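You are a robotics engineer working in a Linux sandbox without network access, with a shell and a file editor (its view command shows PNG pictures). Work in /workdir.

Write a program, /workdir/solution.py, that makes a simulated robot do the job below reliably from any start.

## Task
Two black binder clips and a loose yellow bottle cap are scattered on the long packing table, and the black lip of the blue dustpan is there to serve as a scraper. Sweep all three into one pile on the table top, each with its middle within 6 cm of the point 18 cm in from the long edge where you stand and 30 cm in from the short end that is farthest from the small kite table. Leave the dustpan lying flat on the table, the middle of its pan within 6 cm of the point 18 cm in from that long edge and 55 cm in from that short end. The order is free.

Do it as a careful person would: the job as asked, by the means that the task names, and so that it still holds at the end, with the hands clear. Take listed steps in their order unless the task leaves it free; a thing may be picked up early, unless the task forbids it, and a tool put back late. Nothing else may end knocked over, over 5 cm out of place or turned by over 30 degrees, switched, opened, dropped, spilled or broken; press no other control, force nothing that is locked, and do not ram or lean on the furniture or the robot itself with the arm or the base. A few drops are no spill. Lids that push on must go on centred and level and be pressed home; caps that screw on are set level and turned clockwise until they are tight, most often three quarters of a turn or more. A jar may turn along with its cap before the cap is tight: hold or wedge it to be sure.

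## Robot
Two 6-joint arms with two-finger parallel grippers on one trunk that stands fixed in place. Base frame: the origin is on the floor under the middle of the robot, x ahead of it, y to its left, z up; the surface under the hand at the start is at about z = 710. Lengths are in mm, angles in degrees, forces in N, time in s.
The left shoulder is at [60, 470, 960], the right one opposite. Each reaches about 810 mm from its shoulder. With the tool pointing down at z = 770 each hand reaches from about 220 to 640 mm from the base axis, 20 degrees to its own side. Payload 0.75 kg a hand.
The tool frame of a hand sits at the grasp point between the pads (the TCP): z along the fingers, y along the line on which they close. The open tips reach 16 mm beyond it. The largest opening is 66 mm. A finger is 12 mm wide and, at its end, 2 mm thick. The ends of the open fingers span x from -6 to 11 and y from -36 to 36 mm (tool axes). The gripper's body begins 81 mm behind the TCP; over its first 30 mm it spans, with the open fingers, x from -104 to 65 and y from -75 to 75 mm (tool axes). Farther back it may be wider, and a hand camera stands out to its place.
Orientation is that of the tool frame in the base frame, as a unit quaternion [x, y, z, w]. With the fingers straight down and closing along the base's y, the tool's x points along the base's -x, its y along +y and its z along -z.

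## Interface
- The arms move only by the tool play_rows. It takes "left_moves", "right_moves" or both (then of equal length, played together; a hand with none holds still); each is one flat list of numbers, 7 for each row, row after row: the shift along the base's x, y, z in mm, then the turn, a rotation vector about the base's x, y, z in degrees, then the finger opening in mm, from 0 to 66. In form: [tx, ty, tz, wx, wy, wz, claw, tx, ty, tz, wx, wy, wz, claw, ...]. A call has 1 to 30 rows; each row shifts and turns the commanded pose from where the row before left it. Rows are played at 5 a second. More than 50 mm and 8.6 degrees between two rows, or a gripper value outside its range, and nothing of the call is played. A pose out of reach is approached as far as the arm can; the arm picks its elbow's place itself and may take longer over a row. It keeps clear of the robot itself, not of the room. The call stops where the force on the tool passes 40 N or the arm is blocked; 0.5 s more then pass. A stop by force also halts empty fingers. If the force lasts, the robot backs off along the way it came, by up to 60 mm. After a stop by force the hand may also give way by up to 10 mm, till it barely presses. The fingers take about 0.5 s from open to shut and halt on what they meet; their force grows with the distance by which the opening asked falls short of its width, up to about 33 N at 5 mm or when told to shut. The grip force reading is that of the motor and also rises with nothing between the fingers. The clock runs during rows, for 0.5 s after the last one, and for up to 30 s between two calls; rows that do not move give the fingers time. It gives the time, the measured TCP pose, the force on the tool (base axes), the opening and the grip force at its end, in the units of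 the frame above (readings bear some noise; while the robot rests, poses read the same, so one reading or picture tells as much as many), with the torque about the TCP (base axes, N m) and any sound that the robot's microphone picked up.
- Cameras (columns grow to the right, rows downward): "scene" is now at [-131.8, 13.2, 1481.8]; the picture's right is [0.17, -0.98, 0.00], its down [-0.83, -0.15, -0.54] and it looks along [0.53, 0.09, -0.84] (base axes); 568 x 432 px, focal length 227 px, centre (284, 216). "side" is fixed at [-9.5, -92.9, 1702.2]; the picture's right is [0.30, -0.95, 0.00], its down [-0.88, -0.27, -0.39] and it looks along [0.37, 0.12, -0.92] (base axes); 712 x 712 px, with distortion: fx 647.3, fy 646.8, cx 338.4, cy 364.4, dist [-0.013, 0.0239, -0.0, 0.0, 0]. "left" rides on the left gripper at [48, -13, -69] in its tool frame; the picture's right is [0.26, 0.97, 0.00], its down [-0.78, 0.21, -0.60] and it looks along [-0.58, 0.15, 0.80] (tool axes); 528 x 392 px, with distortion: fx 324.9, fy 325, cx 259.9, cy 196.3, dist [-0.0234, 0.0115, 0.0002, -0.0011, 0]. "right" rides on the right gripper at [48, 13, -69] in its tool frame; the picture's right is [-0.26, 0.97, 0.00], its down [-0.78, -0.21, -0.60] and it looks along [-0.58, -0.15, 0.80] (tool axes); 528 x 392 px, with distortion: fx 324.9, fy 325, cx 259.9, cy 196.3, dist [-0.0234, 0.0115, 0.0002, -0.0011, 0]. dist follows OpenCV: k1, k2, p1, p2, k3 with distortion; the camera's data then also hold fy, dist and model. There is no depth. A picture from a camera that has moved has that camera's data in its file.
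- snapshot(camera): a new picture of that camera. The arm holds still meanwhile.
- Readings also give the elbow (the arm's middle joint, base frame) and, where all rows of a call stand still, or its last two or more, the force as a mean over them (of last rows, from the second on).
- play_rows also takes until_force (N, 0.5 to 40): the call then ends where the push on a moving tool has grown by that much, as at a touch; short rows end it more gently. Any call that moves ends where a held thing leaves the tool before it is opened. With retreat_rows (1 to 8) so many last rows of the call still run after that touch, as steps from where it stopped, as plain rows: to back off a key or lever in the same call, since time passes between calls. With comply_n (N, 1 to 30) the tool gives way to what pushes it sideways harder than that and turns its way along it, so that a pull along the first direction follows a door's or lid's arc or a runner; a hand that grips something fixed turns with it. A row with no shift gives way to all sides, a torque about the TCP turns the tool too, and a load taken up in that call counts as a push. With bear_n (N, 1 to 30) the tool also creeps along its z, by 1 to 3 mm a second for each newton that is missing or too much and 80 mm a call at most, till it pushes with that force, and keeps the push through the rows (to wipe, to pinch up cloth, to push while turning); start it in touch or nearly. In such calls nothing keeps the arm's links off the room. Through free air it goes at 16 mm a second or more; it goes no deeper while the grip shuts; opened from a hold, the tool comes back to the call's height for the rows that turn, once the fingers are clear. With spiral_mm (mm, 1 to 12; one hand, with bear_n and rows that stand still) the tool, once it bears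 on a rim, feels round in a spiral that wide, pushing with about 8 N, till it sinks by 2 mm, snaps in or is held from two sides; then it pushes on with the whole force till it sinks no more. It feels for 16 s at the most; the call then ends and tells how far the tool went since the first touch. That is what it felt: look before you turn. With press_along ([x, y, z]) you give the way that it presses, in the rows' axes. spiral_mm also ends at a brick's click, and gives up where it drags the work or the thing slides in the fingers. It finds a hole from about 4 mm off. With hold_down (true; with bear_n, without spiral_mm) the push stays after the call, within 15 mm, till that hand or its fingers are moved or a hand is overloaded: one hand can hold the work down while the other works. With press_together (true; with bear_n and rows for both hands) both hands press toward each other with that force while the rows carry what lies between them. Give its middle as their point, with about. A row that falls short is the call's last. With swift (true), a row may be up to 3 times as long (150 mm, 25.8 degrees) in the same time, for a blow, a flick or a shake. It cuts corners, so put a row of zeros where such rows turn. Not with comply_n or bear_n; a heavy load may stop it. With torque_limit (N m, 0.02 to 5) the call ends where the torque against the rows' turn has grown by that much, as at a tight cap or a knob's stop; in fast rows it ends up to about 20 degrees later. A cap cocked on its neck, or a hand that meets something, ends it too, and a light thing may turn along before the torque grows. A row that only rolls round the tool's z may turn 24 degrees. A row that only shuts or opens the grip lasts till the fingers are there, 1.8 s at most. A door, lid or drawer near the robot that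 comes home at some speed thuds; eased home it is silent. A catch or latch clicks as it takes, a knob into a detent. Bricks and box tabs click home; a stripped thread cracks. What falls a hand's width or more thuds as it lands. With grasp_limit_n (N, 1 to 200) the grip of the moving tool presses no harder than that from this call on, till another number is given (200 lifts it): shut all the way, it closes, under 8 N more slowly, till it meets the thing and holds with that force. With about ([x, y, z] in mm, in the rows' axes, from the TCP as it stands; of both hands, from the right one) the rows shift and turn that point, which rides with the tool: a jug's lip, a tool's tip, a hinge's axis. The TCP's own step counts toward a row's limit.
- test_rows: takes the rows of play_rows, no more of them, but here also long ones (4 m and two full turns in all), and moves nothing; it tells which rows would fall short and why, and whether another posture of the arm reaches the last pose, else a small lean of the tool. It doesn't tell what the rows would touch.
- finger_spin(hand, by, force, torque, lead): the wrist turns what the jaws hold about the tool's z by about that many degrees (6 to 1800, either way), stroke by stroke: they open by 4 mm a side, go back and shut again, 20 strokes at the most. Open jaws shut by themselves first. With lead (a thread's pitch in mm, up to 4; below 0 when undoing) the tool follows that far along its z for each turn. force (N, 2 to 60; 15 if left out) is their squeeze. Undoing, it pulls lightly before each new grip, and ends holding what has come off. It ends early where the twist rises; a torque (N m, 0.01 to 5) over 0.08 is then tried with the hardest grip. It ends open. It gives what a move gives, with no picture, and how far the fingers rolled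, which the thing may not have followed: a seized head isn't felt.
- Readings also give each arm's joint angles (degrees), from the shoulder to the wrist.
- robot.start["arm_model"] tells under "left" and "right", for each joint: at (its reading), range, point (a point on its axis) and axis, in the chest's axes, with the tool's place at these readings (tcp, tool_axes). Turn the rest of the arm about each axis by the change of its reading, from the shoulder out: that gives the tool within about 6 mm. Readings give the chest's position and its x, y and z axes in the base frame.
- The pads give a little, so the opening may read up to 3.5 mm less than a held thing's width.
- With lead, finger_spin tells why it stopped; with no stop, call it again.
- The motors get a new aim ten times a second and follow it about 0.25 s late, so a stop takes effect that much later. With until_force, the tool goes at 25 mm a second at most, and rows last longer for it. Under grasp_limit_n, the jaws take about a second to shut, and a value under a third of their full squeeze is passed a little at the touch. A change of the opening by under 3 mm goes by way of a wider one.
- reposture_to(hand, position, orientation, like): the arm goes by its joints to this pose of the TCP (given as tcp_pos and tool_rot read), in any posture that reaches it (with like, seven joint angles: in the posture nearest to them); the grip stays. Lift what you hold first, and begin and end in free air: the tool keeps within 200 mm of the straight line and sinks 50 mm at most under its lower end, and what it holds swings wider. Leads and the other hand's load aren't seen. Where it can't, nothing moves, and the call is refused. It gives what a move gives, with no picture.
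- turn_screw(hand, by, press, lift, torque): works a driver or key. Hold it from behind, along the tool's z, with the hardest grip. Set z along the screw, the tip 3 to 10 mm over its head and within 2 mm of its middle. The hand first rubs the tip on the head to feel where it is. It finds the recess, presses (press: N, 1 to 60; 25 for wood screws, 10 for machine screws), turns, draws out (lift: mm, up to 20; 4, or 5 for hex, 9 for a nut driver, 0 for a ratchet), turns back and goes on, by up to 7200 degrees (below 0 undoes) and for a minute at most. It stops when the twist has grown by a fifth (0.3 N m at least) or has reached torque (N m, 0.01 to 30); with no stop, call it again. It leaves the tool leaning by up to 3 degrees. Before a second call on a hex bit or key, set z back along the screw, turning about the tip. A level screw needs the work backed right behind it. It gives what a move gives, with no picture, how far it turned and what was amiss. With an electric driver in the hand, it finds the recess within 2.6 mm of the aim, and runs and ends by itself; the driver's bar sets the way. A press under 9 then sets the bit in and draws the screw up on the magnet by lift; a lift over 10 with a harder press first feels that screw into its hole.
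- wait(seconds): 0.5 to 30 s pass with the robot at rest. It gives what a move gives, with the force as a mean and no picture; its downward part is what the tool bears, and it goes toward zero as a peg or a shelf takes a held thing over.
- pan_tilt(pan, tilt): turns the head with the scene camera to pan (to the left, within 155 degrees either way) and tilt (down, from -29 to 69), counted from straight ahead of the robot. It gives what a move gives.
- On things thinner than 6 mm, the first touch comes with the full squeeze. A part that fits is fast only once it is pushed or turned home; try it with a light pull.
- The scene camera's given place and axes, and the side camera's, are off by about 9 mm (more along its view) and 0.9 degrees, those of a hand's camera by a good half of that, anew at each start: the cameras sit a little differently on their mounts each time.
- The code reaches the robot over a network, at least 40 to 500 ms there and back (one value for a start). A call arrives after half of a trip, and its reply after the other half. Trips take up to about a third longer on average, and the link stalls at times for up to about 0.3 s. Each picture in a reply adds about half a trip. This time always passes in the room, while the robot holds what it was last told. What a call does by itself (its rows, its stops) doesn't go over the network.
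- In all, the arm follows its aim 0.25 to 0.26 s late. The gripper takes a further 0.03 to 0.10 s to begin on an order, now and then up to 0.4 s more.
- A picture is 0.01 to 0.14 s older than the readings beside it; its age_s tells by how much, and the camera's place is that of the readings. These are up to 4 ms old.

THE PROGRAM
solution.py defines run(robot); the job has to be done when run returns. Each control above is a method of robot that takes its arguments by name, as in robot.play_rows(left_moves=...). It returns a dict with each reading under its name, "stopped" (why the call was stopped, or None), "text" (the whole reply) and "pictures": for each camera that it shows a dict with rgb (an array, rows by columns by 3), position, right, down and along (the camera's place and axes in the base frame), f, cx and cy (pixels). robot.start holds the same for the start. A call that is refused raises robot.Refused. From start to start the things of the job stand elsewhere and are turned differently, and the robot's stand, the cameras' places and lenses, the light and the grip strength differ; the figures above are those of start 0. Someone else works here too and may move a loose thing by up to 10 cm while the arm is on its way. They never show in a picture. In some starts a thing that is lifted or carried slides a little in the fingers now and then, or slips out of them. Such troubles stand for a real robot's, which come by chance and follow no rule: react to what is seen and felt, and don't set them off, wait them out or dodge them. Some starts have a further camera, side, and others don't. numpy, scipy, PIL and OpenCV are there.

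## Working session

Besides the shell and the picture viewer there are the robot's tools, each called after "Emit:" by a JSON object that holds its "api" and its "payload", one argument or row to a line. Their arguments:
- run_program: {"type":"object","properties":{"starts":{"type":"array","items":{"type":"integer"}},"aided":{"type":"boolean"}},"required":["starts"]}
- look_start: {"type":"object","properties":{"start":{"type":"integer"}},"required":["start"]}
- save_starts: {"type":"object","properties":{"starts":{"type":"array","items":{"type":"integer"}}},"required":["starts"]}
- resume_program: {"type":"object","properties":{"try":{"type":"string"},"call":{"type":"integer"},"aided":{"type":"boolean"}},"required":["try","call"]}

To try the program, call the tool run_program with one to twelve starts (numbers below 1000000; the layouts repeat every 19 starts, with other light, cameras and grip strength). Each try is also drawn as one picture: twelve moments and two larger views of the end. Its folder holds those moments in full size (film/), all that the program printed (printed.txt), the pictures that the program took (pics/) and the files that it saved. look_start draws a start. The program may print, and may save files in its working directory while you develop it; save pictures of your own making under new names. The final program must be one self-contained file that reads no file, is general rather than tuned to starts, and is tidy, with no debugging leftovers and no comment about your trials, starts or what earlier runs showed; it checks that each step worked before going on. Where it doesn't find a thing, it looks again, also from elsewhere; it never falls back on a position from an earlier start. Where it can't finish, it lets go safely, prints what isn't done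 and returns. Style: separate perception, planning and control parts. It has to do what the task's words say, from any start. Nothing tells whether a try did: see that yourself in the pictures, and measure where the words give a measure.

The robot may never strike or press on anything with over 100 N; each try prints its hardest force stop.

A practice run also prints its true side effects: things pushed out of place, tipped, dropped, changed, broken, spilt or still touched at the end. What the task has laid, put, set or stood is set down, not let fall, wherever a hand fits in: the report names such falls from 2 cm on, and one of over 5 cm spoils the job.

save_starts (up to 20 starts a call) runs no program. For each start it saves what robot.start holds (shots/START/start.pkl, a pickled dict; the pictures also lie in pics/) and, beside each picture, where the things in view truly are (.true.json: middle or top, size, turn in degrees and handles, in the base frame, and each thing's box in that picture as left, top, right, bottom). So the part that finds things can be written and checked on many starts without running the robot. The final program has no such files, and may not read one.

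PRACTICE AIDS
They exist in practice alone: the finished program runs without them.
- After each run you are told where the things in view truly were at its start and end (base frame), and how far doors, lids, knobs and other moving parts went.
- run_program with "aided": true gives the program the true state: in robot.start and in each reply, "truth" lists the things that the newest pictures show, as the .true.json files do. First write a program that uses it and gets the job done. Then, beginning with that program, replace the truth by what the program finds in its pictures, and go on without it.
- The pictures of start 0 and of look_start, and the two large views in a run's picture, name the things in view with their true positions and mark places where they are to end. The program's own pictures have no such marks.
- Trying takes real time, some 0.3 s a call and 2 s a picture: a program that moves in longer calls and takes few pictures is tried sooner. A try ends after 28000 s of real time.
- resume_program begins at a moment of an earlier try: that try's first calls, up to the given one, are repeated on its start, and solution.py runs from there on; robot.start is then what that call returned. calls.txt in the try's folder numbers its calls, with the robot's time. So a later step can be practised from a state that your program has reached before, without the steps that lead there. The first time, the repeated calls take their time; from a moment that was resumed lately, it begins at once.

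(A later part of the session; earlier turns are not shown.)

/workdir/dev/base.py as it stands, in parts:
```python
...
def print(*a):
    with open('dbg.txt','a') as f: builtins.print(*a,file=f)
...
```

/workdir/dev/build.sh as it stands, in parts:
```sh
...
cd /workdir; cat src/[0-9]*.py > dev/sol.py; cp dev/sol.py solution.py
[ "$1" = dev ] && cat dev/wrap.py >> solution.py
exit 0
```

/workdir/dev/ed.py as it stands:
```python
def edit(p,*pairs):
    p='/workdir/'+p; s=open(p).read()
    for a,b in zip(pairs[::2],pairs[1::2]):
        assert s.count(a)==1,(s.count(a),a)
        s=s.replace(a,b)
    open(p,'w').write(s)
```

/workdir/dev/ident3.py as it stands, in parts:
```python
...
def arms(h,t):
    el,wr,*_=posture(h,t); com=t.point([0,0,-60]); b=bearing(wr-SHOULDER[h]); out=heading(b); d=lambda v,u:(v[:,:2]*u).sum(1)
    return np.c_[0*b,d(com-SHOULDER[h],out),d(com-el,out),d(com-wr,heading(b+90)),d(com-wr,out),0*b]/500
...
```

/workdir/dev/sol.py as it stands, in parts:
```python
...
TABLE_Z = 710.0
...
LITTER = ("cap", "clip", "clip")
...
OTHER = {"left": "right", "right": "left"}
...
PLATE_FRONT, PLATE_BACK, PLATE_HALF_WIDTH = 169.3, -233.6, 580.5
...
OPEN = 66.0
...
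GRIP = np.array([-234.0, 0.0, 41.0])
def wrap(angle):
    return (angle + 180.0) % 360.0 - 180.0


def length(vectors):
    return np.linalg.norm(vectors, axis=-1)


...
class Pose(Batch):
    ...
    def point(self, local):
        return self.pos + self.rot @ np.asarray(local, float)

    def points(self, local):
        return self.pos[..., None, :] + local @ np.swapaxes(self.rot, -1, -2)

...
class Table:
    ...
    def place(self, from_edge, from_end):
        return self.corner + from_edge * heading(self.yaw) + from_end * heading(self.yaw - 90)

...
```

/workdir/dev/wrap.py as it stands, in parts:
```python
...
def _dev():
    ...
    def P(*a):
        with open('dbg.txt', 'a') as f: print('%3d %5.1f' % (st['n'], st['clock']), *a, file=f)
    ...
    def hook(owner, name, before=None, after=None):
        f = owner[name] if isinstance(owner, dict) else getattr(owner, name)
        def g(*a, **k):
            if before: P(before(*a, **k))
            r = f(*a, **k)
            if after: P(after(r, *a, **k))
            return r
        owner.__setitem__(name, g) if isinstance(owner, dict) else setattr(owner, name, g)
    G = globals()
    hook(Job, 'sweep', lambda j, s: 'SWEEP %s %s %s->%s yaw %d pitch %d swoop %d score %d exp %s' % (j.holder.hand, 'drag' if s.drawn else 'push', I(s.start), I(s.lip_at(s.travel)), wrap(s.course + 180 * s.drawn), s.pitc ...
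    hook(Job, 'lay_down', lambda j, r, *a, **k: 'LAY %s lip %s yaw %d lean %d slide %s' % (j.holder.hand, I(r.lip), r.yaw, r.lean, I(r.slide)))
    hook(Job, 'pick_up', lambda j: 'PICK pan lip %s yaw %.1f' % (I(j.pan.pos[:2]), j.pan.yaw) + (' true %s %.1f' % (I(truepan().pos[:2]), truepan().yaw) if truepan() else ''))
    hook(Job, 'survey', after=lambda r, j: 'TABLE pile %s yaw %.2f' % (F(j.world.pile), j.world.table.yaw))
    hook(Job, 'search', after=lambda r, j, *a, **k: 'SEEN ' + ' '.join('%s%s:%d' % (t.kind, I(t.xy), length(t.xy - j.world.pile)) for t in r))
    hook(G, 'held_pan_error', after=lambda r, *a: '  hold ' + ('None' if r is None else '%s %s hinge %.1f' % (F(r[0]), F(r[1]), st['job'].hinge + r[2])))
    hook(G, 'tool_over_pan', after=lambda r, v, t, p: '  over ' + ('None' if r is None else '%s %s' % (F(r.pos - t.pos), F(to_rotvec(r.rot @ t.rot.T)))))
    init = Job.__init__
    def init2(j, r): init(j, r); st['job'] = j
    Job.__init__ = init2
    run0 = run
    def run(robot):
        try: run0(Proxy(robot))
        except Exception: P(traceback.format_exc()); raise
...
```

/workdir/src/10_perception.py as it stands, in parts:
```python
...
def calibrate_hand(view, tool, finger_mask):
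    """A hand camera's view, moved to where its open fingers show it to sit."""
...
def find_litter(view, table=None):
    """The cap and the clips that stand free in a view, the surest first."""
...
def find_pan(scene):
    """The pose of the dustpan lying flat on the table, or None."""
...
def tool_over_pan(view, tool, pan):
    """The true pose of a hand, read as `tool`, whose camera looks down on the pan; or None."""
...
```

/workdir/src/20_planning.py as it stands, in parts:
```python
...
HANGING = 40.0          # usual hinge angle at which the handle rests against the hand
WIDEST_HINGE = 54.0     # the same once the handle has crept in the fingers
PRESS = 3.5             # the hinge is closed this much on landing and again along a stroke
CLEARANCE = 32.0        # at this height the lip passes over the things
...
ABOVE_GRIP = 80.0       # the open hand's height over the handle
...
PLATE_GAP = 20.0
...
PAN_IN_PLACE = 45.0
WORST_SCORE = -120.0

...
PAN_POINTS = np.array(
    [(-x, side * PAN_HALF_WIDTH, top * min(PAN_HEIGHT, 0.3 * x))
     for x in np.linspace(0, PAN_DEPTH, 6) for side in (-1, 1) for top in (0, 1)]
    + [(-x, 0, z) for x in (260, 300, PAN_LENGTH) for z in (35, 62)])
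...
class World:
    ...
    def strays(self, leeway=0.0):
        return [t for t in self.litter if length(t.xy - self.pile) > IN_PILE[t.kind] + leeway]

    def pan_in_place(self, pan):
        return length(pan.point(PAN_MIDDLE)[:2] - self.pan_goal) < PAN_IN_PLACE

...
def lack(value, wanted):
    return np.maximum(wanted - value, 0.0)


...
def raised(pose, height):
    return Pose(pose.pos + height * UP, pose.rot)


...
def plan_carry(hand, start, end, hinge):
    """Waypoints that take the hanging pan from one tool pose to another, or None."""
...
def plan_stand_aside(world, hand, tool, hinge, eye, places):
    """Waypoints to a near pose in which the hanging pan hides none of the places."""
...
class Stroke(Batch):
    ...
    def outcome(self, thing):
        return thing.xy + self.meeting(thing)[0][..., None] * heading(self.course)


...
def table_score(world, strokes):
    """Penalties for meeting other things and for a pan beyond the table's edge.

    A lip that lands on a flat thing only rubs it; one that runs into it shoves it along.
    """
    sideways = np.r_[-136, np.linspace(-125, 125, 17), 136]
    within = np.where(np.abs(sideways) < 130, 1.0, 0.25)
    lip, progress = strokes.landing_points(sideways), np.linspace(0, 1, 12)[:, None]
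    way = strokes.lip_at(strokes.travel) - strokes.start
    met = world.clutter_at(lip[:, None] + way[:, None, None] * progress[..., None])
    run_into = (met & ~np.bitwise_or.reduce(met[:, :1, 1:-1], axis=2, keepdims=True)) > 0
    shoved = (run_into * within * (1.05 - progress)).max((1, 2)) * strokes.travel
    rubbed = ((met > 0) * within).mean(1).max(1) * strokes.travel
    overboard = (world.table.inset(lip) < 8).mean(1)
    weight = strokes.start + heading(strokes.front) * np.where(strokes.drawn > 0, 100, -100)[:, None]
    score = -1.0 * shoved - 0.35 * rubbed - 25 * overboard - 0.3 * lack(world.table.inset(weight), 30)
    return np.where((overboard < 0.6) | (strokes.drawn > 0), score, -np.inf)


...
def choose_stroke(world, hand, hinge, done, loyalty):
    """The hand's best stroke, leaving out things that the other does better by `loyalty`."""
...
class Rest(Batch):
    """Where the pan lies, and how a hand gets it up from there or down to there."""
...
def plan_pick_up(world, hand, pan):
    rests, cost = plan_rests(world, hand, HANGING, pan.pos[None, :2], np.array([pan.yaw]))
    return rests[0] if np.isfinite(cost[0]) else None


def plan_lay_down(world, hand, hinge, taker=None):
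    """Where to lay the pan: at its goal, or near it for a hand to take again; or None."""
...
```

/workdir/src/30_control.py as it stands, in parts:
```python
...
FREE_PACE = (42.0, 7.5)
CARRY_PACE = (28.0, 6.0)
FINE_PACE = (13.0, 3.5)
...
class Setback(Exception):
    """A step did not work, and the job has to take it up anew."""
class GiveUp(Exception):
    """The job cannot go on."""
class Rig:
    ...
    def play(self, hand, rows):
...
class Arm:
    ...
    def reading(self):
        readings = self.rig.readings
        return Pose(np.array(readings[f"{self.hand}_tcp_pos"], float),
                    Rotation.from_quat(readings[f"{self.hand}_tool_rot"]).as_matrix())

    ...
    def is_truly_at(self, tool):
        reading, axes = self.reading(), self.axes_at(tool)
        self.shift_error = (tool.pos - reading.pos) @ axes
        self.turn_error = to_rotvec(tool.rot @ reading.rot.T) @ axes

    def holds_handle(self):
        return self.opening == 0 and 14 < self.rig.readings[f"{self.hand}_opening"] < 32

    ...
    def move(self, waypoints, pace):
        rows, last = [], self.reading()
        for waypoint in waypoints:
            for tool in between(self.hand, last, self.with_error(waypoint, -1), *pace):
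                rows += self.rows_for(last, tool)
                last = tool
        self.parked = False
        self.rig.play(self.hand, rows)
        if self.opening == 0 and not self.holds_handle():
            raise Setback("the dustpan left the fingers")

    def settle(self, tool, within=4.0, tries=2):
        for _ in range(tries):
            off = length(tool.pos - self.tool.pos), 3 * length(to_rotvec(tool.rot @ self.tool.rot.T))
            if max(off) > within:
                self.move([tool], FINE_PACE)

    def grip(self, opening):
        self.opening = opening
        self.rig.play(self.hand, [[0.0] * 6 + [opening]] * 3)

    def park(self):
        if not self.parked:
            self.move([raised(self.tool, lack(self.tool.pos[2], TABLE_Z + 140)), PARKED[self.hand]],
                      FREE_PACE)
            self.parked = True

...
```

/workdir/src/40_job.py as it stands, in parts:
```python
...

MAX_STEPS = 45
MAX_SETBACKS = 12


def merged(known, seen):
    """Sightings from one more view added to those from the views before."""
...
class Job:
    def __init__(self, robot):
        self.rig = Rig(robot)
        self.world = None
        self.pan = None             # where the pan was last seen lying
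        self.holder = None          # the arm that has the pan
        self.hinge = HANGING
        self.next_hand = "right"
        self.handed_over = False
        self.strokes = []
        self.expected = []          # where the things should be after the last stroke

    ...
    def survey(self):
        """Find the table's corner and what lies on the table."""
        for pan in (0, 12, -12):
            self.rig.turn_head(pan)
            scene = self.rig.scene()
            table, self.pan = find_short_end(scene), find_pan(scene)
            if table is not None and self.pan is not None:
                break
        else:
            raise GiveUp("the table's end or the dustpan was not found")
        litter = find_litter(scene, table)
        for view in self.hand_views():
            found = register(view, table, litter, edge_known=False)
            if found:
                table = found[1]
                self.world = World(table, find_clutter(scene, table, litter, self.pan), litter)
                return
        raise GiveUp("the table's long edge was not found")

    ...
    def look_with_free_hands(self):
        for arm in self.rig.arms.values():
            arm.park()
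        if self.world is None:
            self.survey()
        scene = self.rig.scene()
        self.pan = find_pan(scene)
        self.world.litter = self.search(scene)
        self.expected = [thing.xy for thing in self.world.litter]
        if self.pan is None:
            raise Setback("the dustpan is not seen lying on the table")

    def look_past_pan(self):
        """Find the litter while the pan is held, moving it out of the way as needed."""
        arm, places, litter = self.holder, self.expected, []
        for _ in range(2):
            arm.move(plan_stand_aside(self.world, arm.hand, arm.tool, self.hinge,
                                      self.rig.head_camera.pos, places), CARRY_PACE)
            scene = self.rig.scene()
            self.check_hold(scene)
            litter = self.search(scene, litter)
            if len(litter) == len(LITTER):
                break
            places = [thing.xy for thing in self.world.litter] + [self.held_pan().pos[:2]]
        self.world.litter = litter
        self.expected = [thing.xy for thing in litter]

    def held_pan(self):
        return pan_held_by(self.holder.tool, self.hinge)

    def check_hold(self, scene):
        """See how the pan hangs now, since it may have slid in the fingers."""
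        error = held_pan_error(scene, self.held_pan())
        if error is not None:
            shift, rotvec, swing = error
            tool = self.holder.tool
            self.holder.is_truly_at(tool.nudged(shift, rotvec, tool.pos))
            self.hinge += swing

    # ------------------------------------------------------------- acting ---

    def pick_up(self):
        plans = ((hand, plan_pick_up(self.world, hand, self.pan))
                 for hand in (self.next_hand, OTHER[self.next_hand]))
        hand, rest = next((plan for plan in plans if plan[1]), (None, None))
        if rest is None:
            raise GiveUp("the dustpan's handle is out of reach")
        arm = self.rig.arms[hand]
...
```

View /workdir/pics/a.png

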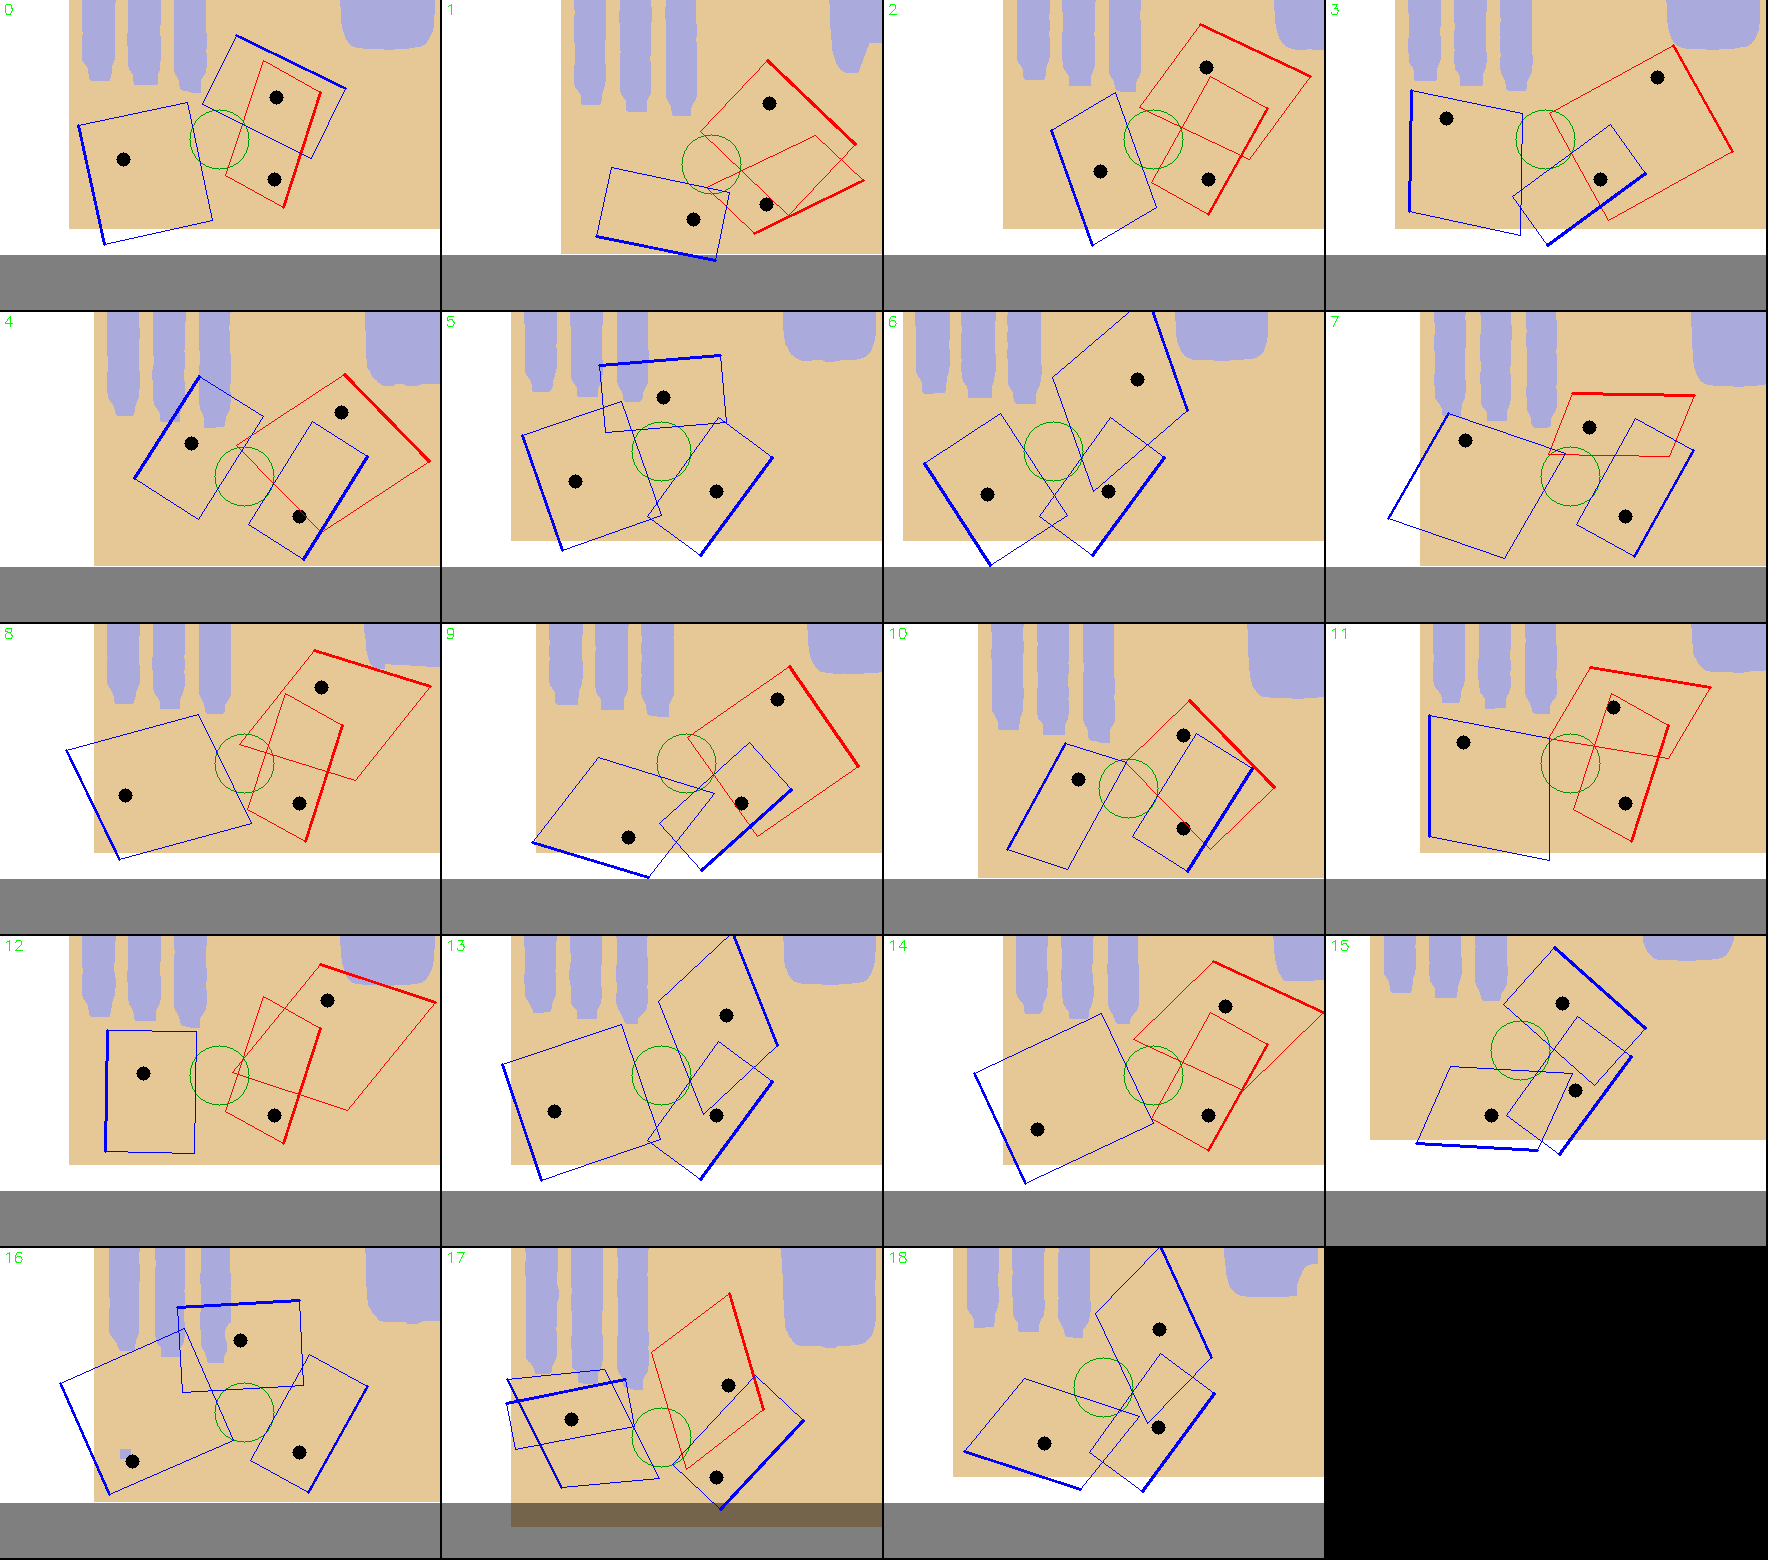

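```bash
cd /workdir/dev && python - <<'E'
from ed import edit
J='src/40_job.py'
s=open('/workdir/'+J).read()
a=s.index('    # ------------------------------------------------------------- acting ---')
s=s[:a]+'''    def confirm_before_landing(self):
        """With the pan in the air, check the hold and that no thing has left its place."""
        scene = self.rig.scene()
        self.check_hold(scene)
        moved = any(all(length(seen.xy - thing.xy) > 26 for thing in self.world.litter)
                    for seen in find_litter(scene, self.world.table))
        self.just_surprised = moved and not self.just_surprised
        if self.just_surprised:
            raise Setback("a thing is not where it was seen")

    def confirm_pan_stayed(self):
        pan = find_pan(self.rig.scene())
        if pan is not None and length(pan.point(GRIP) - self.pan.point(GRIP)) > 15:
            raise Setback("the dustpan is not where it was seen")

    # ------------------------------------------------------------- acting ---

    def pick_up(self, arm, rest):
        stages = [tool for tool, _ in rest.stages(HANGING)]
        grasp = stages[0]
        arm.move([raised(grasp, ABOVE_GRIP + 50), raised(grasp, ABOVE_GRIP)], FREE_PACE)
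        arm.settle(raised(grasp, ABOVE_GRIP), within=12.0)
        self.confirm_pan_stayed()
        view = calibrate_hand(arm.view(), arm.reading(), arm.finger_mask)
        tool = tool_over_pan(view, arm.reading(), self.pan)
        if tool is None:
            raise Setback("the dustpan is not under the hand")
        arm.is_truly_at(tool)
        arm.move([raised(grasp, 45), raised(grasp, 25)], FINE_PACE)
        arm.move([grasp], FINE_PACE)
        arm.settle(grasp, within=3.0)
        self.confirm_pan_stayed()
        self.holder, self.hinge, self.strokes_in_hold = arm, HANGING, 0
        arm.grip(0.0)
        if not arm.holds_handle():
            raise Setback("the fingers missed the handle")
        arm.move(stages[1:3], FINE_PACE)
        arm.move(stages[3:], FINE_PACE)

    def carry(self, tool):
        arm = self.holder
        way = plan_carry(arm.hand, arm.tool, tool, self.hinge)
        if way is None:
            raise Setback("there is no clear way for the dustpan")
        arm.move(way, CARRY_PACE)

    def sweep(self, stroke):
        self.strokes.append(stroke)
        self.strokes_in_hold += 1
        self.carry(stroke.stages(self.hinge)[0][0])
        self.confirm_before_landing()
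        self.expected = [stroke.outcome(thing) for thing in self.world.litter]
        stages = [tool for tool, _ in stroke.stages(self.hinge)]
        self.hinge -= 2 * PRESS
        for part in (stages[1:2], stages[2:4], stages[4:5], stages[5:6], stages[6:7], stages[7:]):
            self.holder.move(part, FINE_PACE)

    def lay_down(self, rest):
        self.carry(rest.stages(self.hinge)[-1][0])
        self.confirm_before_landing()
        self.next_hand, self.handed_over = OTHER[self.holder.hand], True
        self.lower(rest)
        self.let_go()

    def lower(self, rest):
        stages = [tool for tool, _ in rest.stages(self.hinge)][::-1]
        for part in (stages[1:3], stages[3:5], [raised(stages[5], -3)]):
            self.holder.move(part, FINE_PACE)

    def let_go(self):
        arm = self.holder
        arm.grip(OPEN)
        self.holder = None
        arm.is_truly_at(arm.reading())
        arm.move([raised(arm.tool, lack(arm.tool.pos[2], TABLE_Z + GRIP[2] + ABOVE_GRIP))], CARRY_PACE)

    def lift_clear(self):
        """Get the lip off the table again after a move that was cut short."""
        pan, tool = self.held_pan(), self.holder.tool
        if pan.pos[2] < TABLE_Z + CLEARANCE / 2:
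            outward = lack(pan.points(PAN_POINTS)[:, 0].min(), PLATE_FRONT + PLATE_GAP)
            shift = [outward, 0.0, TABLE_Z + 2 * CLEARANCE - pan.pos[2]]
            self.holder.move([Pose(tool.pos + shift, tool.rot)], FINE_PACE)

    def park_both(self):
        for arm in self.rig.arms.values():
            arm.park()

    # ----------------------------------------------------------- deciding ---

    def best_stroke(self, hand, hinge=HANGING):
        """A hand's next stroke. Once the pan has changed hands, it does so less readily."""
        return choose_stroke(self.world, hand, hinge, self.strokes, 120 if self.handed_over else 30)

    def sweeper(self, first):
        """The hand that has a stroke to make with a fresh grip, or None."""
        return next((hand for hand in (first, OTHER[first]) if self.best_stroke(hand)), None)

    def step_with_pan(self):
        """Make one stroke, or lay the pan down: at its goal, or to be taken again."""
        self.lift_clear()
        self.look_past_pan()
        world, hand, hinge = self.world, self.holder.hand, self.hinge
        grip_is_good = self.strokes_in_hold < MAX_STROKES_IN_HOLD and -8 < hinge < WIDEST_HINGE + 8
        if grip_is_good and (stroke := self.best_stroke(hand, hinge)):
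            self.sweep(stroke)
        elif rest := (plan_lay_down(world, hand, hinge, self.sweeper(OTHER[hand]))
                      or plan_lay_down(world, hand, hinge, OTHER[hand])):
            self.lay_down(rest)
        elif stroke := choose_stroke(world, hand, hinge, self.strokes, np.inf):
            self.sweep(stroke)
        else:
            raise GiveUp("no stroke is left and there is no room for the dustpan")

    def step_without_pan(self):
        """Look at everything and pick the pan up. Returns False if it is no longer needed."""
        self.look_with_free_hands()
        sweeper = self.sweeper(self.next_hand) if self.world.strays(LEEWAY) else None
        may_cover_a_thing = not self.world.all_found() and not self.missed_with_pan_up
        if sweeper is None and self.world.pan_in_place(self.pan) and not may_cover_a_thing:
            return False
        first = sweeper or self.next_hand
        for hand in (first, OTHER[first]):
            if rest := plan_pick_up(self.world, hand, self.pan):
                self.pick_up(self.rig.arms[hand], rest)
                return True
        raise GiveUp("the dustpan's handle is out of reach")

    def work(self):
        for _ in range(MAX_STEPS):
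            try:
                if self.holder is not None and not self.holder.holds_handle():
                    self.let_go()
                if self.holder is not None:
                    self.step_with_pan()
                elif not self.step_without_pan():
                    return
            except Setback as setback:
                print(f"Trying again: {setback}")
        raise GiveUp("too many attempts were needed")

    def leave_safely(self):
        """Put the pan down if it is still held, and take the hands away."""
        if self.holder is not None and self.holder.holds_handle():
            self.lift_clear()
            world, hand, pan = self.world, self.holder.hand, self.held_pan()
            rest = plan_lay_down(world, hand, self.hinge) or plan_lay_down(world, hand, self.hinge, hand)
            way = rest and plan_carry(hand, self.holder.tool, rest.stages(self.hinge)[-1][0], self.hinge)
            self.holder.move(way or [], CARRY_PACE)
            self.lower(rest if way else Rest(pan.pos[:2], pan.yaw, 8.0, 0.0))
        if self.holder is not None:
            self.let_go()
        self.park_both()
        if self.world is not None:
            self.look_with_free_hands()

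    def not_done(self):
        """What the last look showed to be left, in words."""
        if self.world is None:
            return ["nothing has been swept, and the dustpan has not been moved"]
        left = [f"a {thing.kind} is not in the pile" for thing in self.world.strays(LEEWAY)]
        if not self.world.all_found():
            left.append("not all three things were found")
        if self.holder is not None or self.pan is None or not self.world.pan_in_place(self.pan):
            left.append("the dustpan does not lie at its place")
        return left


def run(robot):
    job = Job(robot)
    try:
        job.work()
    except GiveUp as reason:
        print(f"Stopping, as {reason}.")
        for _ in range(3):
            try:
                job.leave_safely()
                break
            except Setback as setback:
                print(f"While stopping, {setback}.")
    if left := job.not_done():
        print(f"Not done: {'; '.join(left)}.")
    else:
        print("The clips and the cap are in the pile, and the dustpan lies at its place.")
'''
open('/workdir/'+J,'w').write(s)
edit(J,'MAX_STEPS = 45\nMAX_SETBACKS = 12\n','MAX_STEPS = 50\nMAX_STROKES_IN_HOLD = 5\nLEEWAY = 3.0    # a second look at a thing that has not moved may differ by this much\n',
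'''        self.strokes = []
''','''        self.just_surprised = False
        self.missed_with_pan_up = False
        self.strokes = []
        self.strokes_in_hold = 0
''',
'''                table = found[1]
''','''                view, table = found
                litter = merged(litter, find_litter(view, table))
''',
'''        for arm in self.rig.arms.values():
            arm.park()
        if self.world is None:
''','''        self.park_both()
        if self.world is None:
''',
'''        arm, places, litter = self.holder, self.expected, []
        for _ in range(2):
            arm.move(plan_stand_aside(self.world, arm.hand, arm.tool, self.hinge,
                                      self.rig.head_camera.pos, places), CARRY_PACE)
            scene = self.rig.scene()
            self.check_hold(scene)
''','''        arm, places, litter = self.holder, self.expected, []
        scene = self.rig.scene()
        self.check_hold(scene)
        for _ in range(2):
            if way := plan_stand_aside(self.world, arm.hand, arm.tool, self.hinge, scene.camera.pos, places):
                arm.move(way, CARRY_PACE)
                scene = self.rig.scene()
                self.check_hold(scene)
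''','''        self.world.litter = litter
''','''        self.world.litter = litter
        self.missed_with_pan_up = not self.world.all_found()
''')
edit('src/20_planning.py','''    def pan_in_place''','''    def all_found(self):
        return len(self.litter) == len(LITTER)

    def pan_in_place''','-1.0 * shoved','-1.4 * shoved','WORST_SCORE = -120.0','WORST_SCORE = -100.0')
edit('src/30_control.py','''        self.rig.play(self.hand, rows)
        if self.opening == 0''','''        try:
            self.rig.play(self.hand, rows)
        except Setback:
            self.drive = np.array([-1.0, 0.0])      # a stop leaves the command with no lead
            raise
        if self.opening == 0''')
edit('dev/wrap.py',"swoop %d","skew %d","s.swoop","round(s.front - s.course)","wrap(s.course + 180 * s.drawn)","wrap(s.front + 180 * s.drawn)",
"lambda j: 'PICK pan lip %s yaw %.1f' % (","lambda j, a, r: 'PICK %s lean %d slide %d pan lip %s yaw %.1f' % (a.hand, r.lean, r.slide, ",
"    G = globals()\n","""    G = globals()
    import builtins
    def pr(*a, **k):
        builtins.print(*a, **k)
        if not k: P('PRINT', *a)
    G['print'] = pr
""")
E
./build.sh dev; python sim.py | sed -n '5p;8p;17,18p'
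```

```text
4 True 2.6s R(l0 s70) push02:123k11/p47/sc183/T0 hub lay[0. 0.] y-90 l8 s0 L(l24 s0) drag0:57/p31/sc140/T1 v0 push1:-122/p47/sc138/T26 lay[0. 0.] y-75 l24 s35
7 True 2.5s R(l8 s35) drag2:158k21/p39/sc109/T0 v0 lay[0. 0.] y-90 l8 s0 L(l24 s0) drag0:60/p31/sc135/T1 v0 push1:-109k-11/p47/sc109/T65 lay[0. 0.] y-75 l24 s35
16 True 2.4s R(l8 s35) lay[0. 0.] y-90 l8 s0 L(l24 s0) v0 drag2:-176/p39/sc147/T39 v0 drag0:60/p31/sc135/T1 v0 drag1:-66/p47/sc121/T131 v0 hub lay[0. 0.] y-75 l24 s35
17 True 2.8s R(l8 s35) push2:127k-21/p31/sc141/T0 lay[ 32. -32.] y-90 l8 s35 L(l24 s35) drag0:46/p39/sc209/T0 v0 push1:-169/p47/sc-2/T9 drag1:-84k21/p47/sc29/T111 v0 lay[ 0. -0.] y-105 l24 s70
```

Emit:
{"api": "run_program", "payload": {
  "starts": [1,3,4,6,8,9,10,12,16,17],
  "aided": true
}}

```text
start 1: the program ran to its end; ended at 1052 s after 504 calls; force stops 0; side effects: none; picture: runs/013_start1/film.png
truly, at the start (base frame, mm): binder clip middle [241.0, 77.0, 718.0], turned -7.0 degrees; packing table front top [300.0, -410.0, 710.0], turned -90.0 degrees; binder clip middle [473.0, -76.0, 718.0], turned -43.0 degrees; lid middle [270.0, -70.0, 717.0], turned -90.0 degrees; dustpan middle [405.0, -322.0, 742.0], turned -88.0 degrees
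truly, at the end (base frame, mm): binder clip middle [241.0, 77.0, 718.0], turned -7.0 degrees; packing table front top [300.0, -410.0, 710.0], turned -90.0 degrees; binder clip middle [473.0, -76.0, 718.0], turned -43.0 degrees; lid middle [270.0, -70.0, 717.0], turned -90.0 degrees; dustpan middle [405.0, -322.0, 742.0], turned -88.0 degrees
ustpan is not where it was seen
Trying again: the dustpan is not where it was seen
Trying again: the dustpan is not where it was seen
Trying again: the dustpan is not where it was seen
Trying again: the dustpan is not where it was seen
Trying again: the dustpan is not where it was seen
Trying again: the dustpan is not where it was seen
Trying again: the dustpan is not where it was seen
Trying again: the dustpan is not where it was seen
Trying again: the dustpan is not where it was seen
Trying again: the dustpan is not where it was seen
Trying again: the dustpan is not where it was seen
Trying again: the dustpan is not where it was seen
Trying again: the dustpan is not where it was seen
Trying again: the dustpan is not where it was seen
Trying again: the dustpan is not where it was seen
Trying again: the dustpan is not where it was seen
Trying again: the dustpan is not where it was seen
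Trying again: the dustpan is not where it was seen
Trying again: the dustpan is not where it was seen
Trying again: the dustpan is not where it was seen
Trying again: the dustpan is not where it was seen
Trying again: the dustpan is not where it was seen
Trying again: the dustpan is not where it was seen
Trying again: the dustpan is not where it was seen
Trying again: the dustpan is not where it was seen
Trying again: the dustpan is not where it was seen
Trying again: the dustpan is not where it was seen
Trying again: the dustpan is not where it was seen
Trying again: the dustpan is not where it was seen
Trying again: the dustpan is not where it was seen
Trying again: the dustpan is not where it was seen
Trying again: the dustpan is not where it was seen
Trying again: the dustpan is not where it was seen
Trying again: the dustpan is not where it was seen
Trying again: the dustpan is not where it was seen
Trying again: the dustpan is not where it was seen
Trying again: the dustpan is not where it was seen
Trying again: the dustpan is not where it was seen
Trying again: the dustpan is not where it was seen
Trying again: the dustpan is not where it was seen
Trying again: the dustpan is not where it was seen
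Trying again: the dustpan is not where it was seen
Trying again: the dustpan is not where it was seen
Trying again: the dustpan is not where it was seen
Trying again: the dustpan is not where it was seen
Stopping, as too many attempts were needed.
Not done: a cap is not in the pile; a clip is not in the pile; a clip is not in the pile; the dustpan does not lie at its place.

start 3: the program ran to its end; ended at 683 s after 334 calls; force stops 0; side effects: none; picture: runs/013_start3/film.png
truly, at the start (base frame, mm): binder clip middle [442.0, 338.0, 718.0], turned 169.0 degrees; packing table front top [350.0, -310.0, 710.0], turned -90.0 degrees; binder clip middle [524.0, -85.0, 718.0], turned 110.0 degrees; lid middle [320.0, 30.0, 717.0], turned -90.0 degrees; dustpan middle [333.0, -236.0, 742.0], turned -86.0 degrees
truly, at the end (base frame, mm): binder clip middle [410.0, 149.0, 718.0], turned 179.0 degrees; packing table front top [350.0, -310.0, 710.0], turned -90.0 degrees; binder clip middle [436.0, 123.0, 718.0], turned 123.0 degrees; lid middle [384.0, 126.0, 717.0], turned -86.0 degrees; dustpan middle [394.0, -59.0, 742.0], turned -76.0 degrees
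Trying again: the dustpan is not where it was seen
Trying again: the dustpan is not where it was seen
Trying again: the dustpan is not where it was seen
Trying again: the dustpan is not where it was seen
Trying again: the dustpan is not where it was seen
Trying again: the dustpan is not where it was seen
Trying again: the dustpan is not where it was seen
Trying again: the dustpan is not where it was seen
Trying again: the dustpan is not where it was seen
Trying again: the dustpan is not where it was seen
Trying again: the dustpan is not where it was seen
Trying again: the dustpan is not where it was seen
Trying again: the dustpan is not where it was seen
Trying again: the dustpan is not where it was seen
Trying again: the dustpan is not where it was seen
Trying again: the dustpan is not where it was seen
Trying again: the dustpan is not where it was seen
Trying again: the dustpan is not where it was seen
Trying again: the dustpan is not where it was seen
Trying again: the dustpan is not where it was seen
Trying again: the dustpan is not where it was seen
Trying again: the dustpan is not where it was seen
Trying again: the dustpan is not where it was seen
Trying again: the dustpan is not where it was seen
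Trying again: the dustpan is not where it was seen
Trying again: the dustpan is not where it was seen
Trying again: the dustpan is not where it was seen
Trying again: the dustpan is not where it was seen
Trying again: the dustpan is not where it was seen
Trying again: the dustpan is not where it was seen
Trying again: the dustpan is not where it was seen
Trying again: the dustpan is not where it was seen
Trying again: the dustpan is not where it was seen
Trying again: the dustpan is not where it was seen
Trying again: the dustpan is not where it was seen
Trying again: the dustpan is not where it was seen
Trying again: the dustpan is not where it was seen
Trying again: the dustpan is not where it was seen
Trying again: the dustpan is not where it was seen
Trying again: the dustpan is not where it was seen
Trying again: the dustpan is not where it was seen
Trying again: the dustpan is not where it was seen
Trying again: the dustpan is not where it was seen
Trying again: the dustpan is not where it was seen
Stopping, as too many attempts were needed.
Not done: a clip is not in the pile.

start 4: the program ran to its end; ended at 143 s after 82 calls; force stops 1, the hardest at 40 N; side effects: none; picture: runs/013_start4/film.png
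truly, at the start (base frame, mm): binder clip middle [417.0, 196.0, 718.0], turned 90.0 degrees; packing table front top [300.0, -360.0, 710.0], turned -90.0 degrees; binder clip middle [478.0, -105.0, 718.0], turned 163.0 degrees; lid middle [270.0, -20.0, 717.0], turned -90.0 degrees; dustpan middle [322.0, -336.0, 742.0], turned -179.0 degrees
truly, at the end (base frame, mm): binder clip middle [346.0, 119.0, 718.0], turned 63.0 degrees; packing table front top [300.0, -360.0, 710.0], turned -90.0 degrees; binder clip middle [358.0, 65.0, 718.0], turned 151.0 degrees; lid middle [333.0, 85.0, 717.0], turned -92.0 degrees; dustpan middle [350.0, -106.0, 742.0], turned -74.0 degrees
Trying again: the right arm stopped: stopped in row 2 (right hand): the force on the tool passed its limit at 40 N (the readings are from after the stop); the commanded pose is now the measured one
The clips and the cap are in the pile, and the dustpan lies at its place.

start 6: the program ran to its end; ended at 148 s after 80 calls; force stops 0; side effects: none; picture: runs/013_start6/film.png
truly, at the start (base frame, mm): binder clip middle [314.0, 371.0, 718.0], turned 152.0 degrees; packing table front top [350.0, -210.0, 710.0], turned -90.0 degrees; binder clip middle [545.0, 71.0, 718.0], turned 111.0 degrees; lid middle [320.0, 130.0, 717.0], turned -90.0 degrees; dustpan middle [365.0, -252.0, 742.0], turned 0.0 degrees
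truly, at the end (base frame, mm): binder clip middle [400.0, 264.0, 718.0], turned 168.0 degrees; packing table front top [350.0, -210.0, 710.0], turned -90.0 degrees; binder clip middle [417.0, 204.0, 718.0], turned 168.0 degrees; lid middle [388.0, 224.0, 717.0], turned -85.0 degrees; dustpan middle [382.0, 36.0, 742.0], turned -62.0 degrees
The clips and the cap are in the pile, and the dustpan lies at its place.

start 8: the program ran to its end; ended at 175 s after 111 calls; force stops 0; side effects: none; picture: runs/013_start8/film.png
truly, at the start (base frame, mm): binder clip middle [335.0, 329.0, 718.0], turned -160.0 degrees; packing table front top [350.0, -360.0, 710.0], turned -90.0 degrees; binder clip middle [551.0, -63.0, 718.0], turned 34.0 degrees; lid middle [320.0, -20.0, 717.0], turned -90.0 degrees; dustpan middle [401.0, -321.0, 742.0], turned -4.0 degrees
truly, at the end (base frame, mm): binder clip middle [422.0, 90.0, 718.0], turned -165.0 degrees; packing table front top [350.0, -360.0, 710.0], turned -90.0 degrees; binder clip middle [390.0, 71.0, 718.0], turned 97.0 degrees; lid middle [377.0, 92.0, 717.0], turned -61.0 degrees; dustpan middle [389.0, -121.0, 742.0], turned -60.0 degrees
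The clips and the cap are in the pile, and the dustpan lies at its place.

start 9: the program ran to its end; ended at 162 s after 90 calls; force stops 0; side effects: none; picture: runs/013_start9/film.png
truly, at the start (base frame, mm): binder clip middle [251.0, 206.0, 718.0], turned 111.0 degrees; packing table front top [350.0, -360.0, 710.0], turned -90.0 degrees; binder clip middle [527.0, -92.0, 718.0], turned -167.0 degrees; lid middle [320.0, -20.0, 717.0], turned -90.0 degrees; dustpan middle [339.0, -379.0, 742.0], turned 87.0 degrees
truly, at the end (base frame, mm): binder clip middle [379.0, 103.0, 718.0], turned 136.0 degrees; packing table front top [350.0, -360.0, 710.0], turned -90.0 degrees; binder clip middle [423.0, 79.0, 718.0], turned 147.0 degrees; lid middle [386.0, 77.0, 717.0], turned -95.0 degrees; dustpan middle [382.0, -89.0, 742.0], turned -60.0 degrees
The clips and the cap are in the pile, and the dustpan lies at its place.

start 10: the program ran to its end; ended at 333 s after 178 calls; force stops 0; side effects: none; picture: runs/013_start10/film.png
truly, at the start (base frame, mm): binder clip middle [369.0, 190.0, 718.0], turned 43.0 degrees; packing table front top [300.0, -360.0, 710.0], turned -90.0 degrees; binder clip middle [456.0, -19.0, 718.0], turned 33.0 degrees; lid middle [270.0, -20.0, 717.0], turned -90.0 degrees; dustpan middle [332.0, -244.0, 742.0], turned -93.0 degrees
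truly, at the end (base frame, mm): binder clip middle [342.0, 119.0, 718.0], turned 62.0 degrees; packing table front top [300.0, -360.0, 710.0], turned -90.0 degrees; binder clip middle [385.0, 91.0, 718.0], turned 23.0 degrees; lid middle [344.0, 78.0, 717.0], turned -82.0 degrees; dustpan middle [351.0, -112.0, 742.0], turned -75.0 degrees
Trying again: the right arm stopped: stopped in row 8 (right hand): the held thing left the tool; the commanded pose is now the measured one
Trying again: the right arm stopped: stopped in row 12 (right hand): the held thing left the tool; the commanded pose is now the measured one
Trying again: the right arm stopped: stopped in row 5 (right hand): the held thing left the tool; the commanded pose is now the measured one
Trying again: the dustpan is not under the hand
Trying again: the dustpan is not under the hand
Trying again: the dustpan is not under the hand
Trying again: a thing is not where it was seen
The clips and the cap are in the pile, and the dustpan lies at its place.

start 12: the program ran to its end; ended at 209 s after 114 calls; force stops 0; side effects: none; picture: runs/013_start12/film.png
truly, at the start (base frame, mm): binder clip middle [403.0, 292.0, 718.0], turned 21.0 degrees; packing table front top [350.0, -310.0, 710.0], turned -90.0 degrees; binder clip middle [550.0, -76.0, 718.0], turned -99.0 degrees; lid middle [320.0, 30.0, 717.0], turned -90.0 degrees; dustpan middle [314.0, -385.0, 742.0], turned 91.0 degrees
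truly, at the end (base frame, mm): binder clip middle [390.0, 163.0, 718.0], turned 54.0 degrees; packing table front top [350.0, -310.0, 710.0], turned -90.0 degrees; binder clip middle [430.0, 129.0, 718.0], turned -68.0 degrees; lid middle [382.0, 131.0, 717.0], turned -96.0 degrees; dustpan middle [384.0, -64.0, 742.0], turned -61.0 degrees
Trying again: the dustpan is not where it was seen
Trying again: the dustpan is not where it was seen
Trying again: the dustpan is not where it was seen
Trying again: the dustpan is not where it was seen
The clips and the cap are in the pile, and the dustpan lies at its place.

start 16: the program ran to its end; ended at 875 s after 470 calls; force stops 0; side effects: sleeve was pushed out of place; picture: runs/013_start16/film.png
truly, at the start (base frame, mm): binder clip middle [252.0, 314.0, 718.0], turned 153.0 degrees; packing table front top [300.0, -360.0, 710.0], turned -90.0 degrees; binder clip middle [494.0, 98.0, 718.0], turned 104.0 degrees; lid middle [270.0, -20.0, 717.0], turned -90.0 degrees; dustpan middle [309.0, -394.0, 742.0], turned 90.0 degrees
truly, at the end (base frame, mm): binder clip middle [350.0, 119.0, 718.0], turned -167.0 degrees; packing table front top [300.0, -360.0, 710.0], turned -90.0 degrees; binder clip middle [364.0, 88.0, 718.0], turned 114.0 degrees; lid middle [349.0, 57.0, 717.0], turned -131.0 degrees; dustpan middle [372.0, -50.0, 742.0], turned -59.0 degrees
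Trying again: a thing is not where it was seen
Trying again: the dustpan is not where it was seen
Trying again: the dustpan is not where it was seen
Trying again: the dustpan is not where it was seen
Trying again: the dustpan is not where it was seen
Trying again: the dustpan is not where it was seen
Trying again: the dustpan is not where it was seen
Trying again: the dustpan is not where it was seen
Trying again: the dustpan is not where it was seen
Trying again: the dustpan is not where it was seen
Trying again: the dustpan is not where it was seen
Trying again: the dustpan is not where it was seen
Trying again: the dustpan is not where it was seen
Trying again: the dustpan is not where it was seen
Trying again: the dustpan is not where it was seen
Trying again: the dustpan is not where it was seen
Trying again: the dustpan is not where it was seen
Trying again: the dustpan is not where it was seen
Trying again: the dustpan is not where it was seen
Trying again: the dustpan is not where it was seen
Trying again: the dustpan is not where it was seen
Trying again: the dustpan is not where it was seen
Trying again: the dustpan is not where it was seen
Trying again: the dustpan is not where it was seen
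Trying again: the dustpan is not where it was seen
Trying again: the dustpan is not where it was seen
Trying again: the dustpan is not where it was seen
Trying again: the dustpan is not where it was seen
Trying again: the dustpan is not where it was seen
Trying again: the dustpan is not where it was seen
Trying again: the dustpan is not where it was seen
Trying again: the dustpan is not where it was seen
Trying again: the dustpan is not where it was seen
Trying again: the dustpan is not where it was seen
Trying again: the dustpan is not where it was seen
Trying again: the dustpan is not where it was seen
Trying again: the dustpan is not where it was seen
Trying again: the dustpan is not where it was seen
Trying again: the dustpan is not where it was seen
Trying again: the dustpan is not where it was seen
Trying again: the dustpan is not where it was seen
Trying again: the dustpan is not where it was seen
Stopping, as too many attempts were needed.
Not done: a clip is not in the pile; the dustpan does not lie at its place.

start 17: the program ran to its end; ended at 209 s after 127 calls; force stops 0; side effects: none; picture: runs/013_start17/film.png
truly, at the start (base frame, mm): binder clip middle [335.0, 320.0, 718.0], turned 134.0 degrees; packing table front top [250.0, -310.0, 710.0], turned -90.0 degrees; binder clip middle [403.0, 6.0, 718.0], turned -74.0 degrees; lid middle [220.0, 30.0, 717.0], turned -90.0 degrees; dustpan middle [310.0, -318.0, 742.0], turned 90.0 degrees; kite sleeve middle [770.0, 200.0, 712.0], its own corners [[390.0, 226.0, 710.0], [390.0, 174.0, 710.0], [1130.0, 174.0, 713.0], [1130.0, 226.0, 713.0]], 100% lying open; kite sleeve middle [782.0, 292.0, 712.0], its own corners [[402.0, 318.0, 710.0], [402.0, 266.0, 710.0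], [1142.0, 266.0, 713.0], [1142.0, 318.0, 713.0]], 100% lying open; kite sleeve middle [794.0, 384.0, 712.0], its own corners [[414.0, 410.0, 710.0], [414.0, 358.0, 710.0], [1154.0, 358.0, 713.0], [1154.0, 410.0, 713.0]], 100% lying open
truly, at the end (base frame, mm): binder clip middle [307.0, 166.0, 718.0], turned 128.0 degrees; packing table front top [250.0, -310.0, 710.0], turned -90.0 degrees; binder clip middle [334.0, 127.0, 718.0], turned -135.0 degrees; lid middle [309.0, 108.0, 717.0], turned -153.0 degrees; dustpan middle [344.0, -60.0, 742.0], turned -105.0 degrees
The clips and the cap are in the pile, and the dustpan lies at its place.
```

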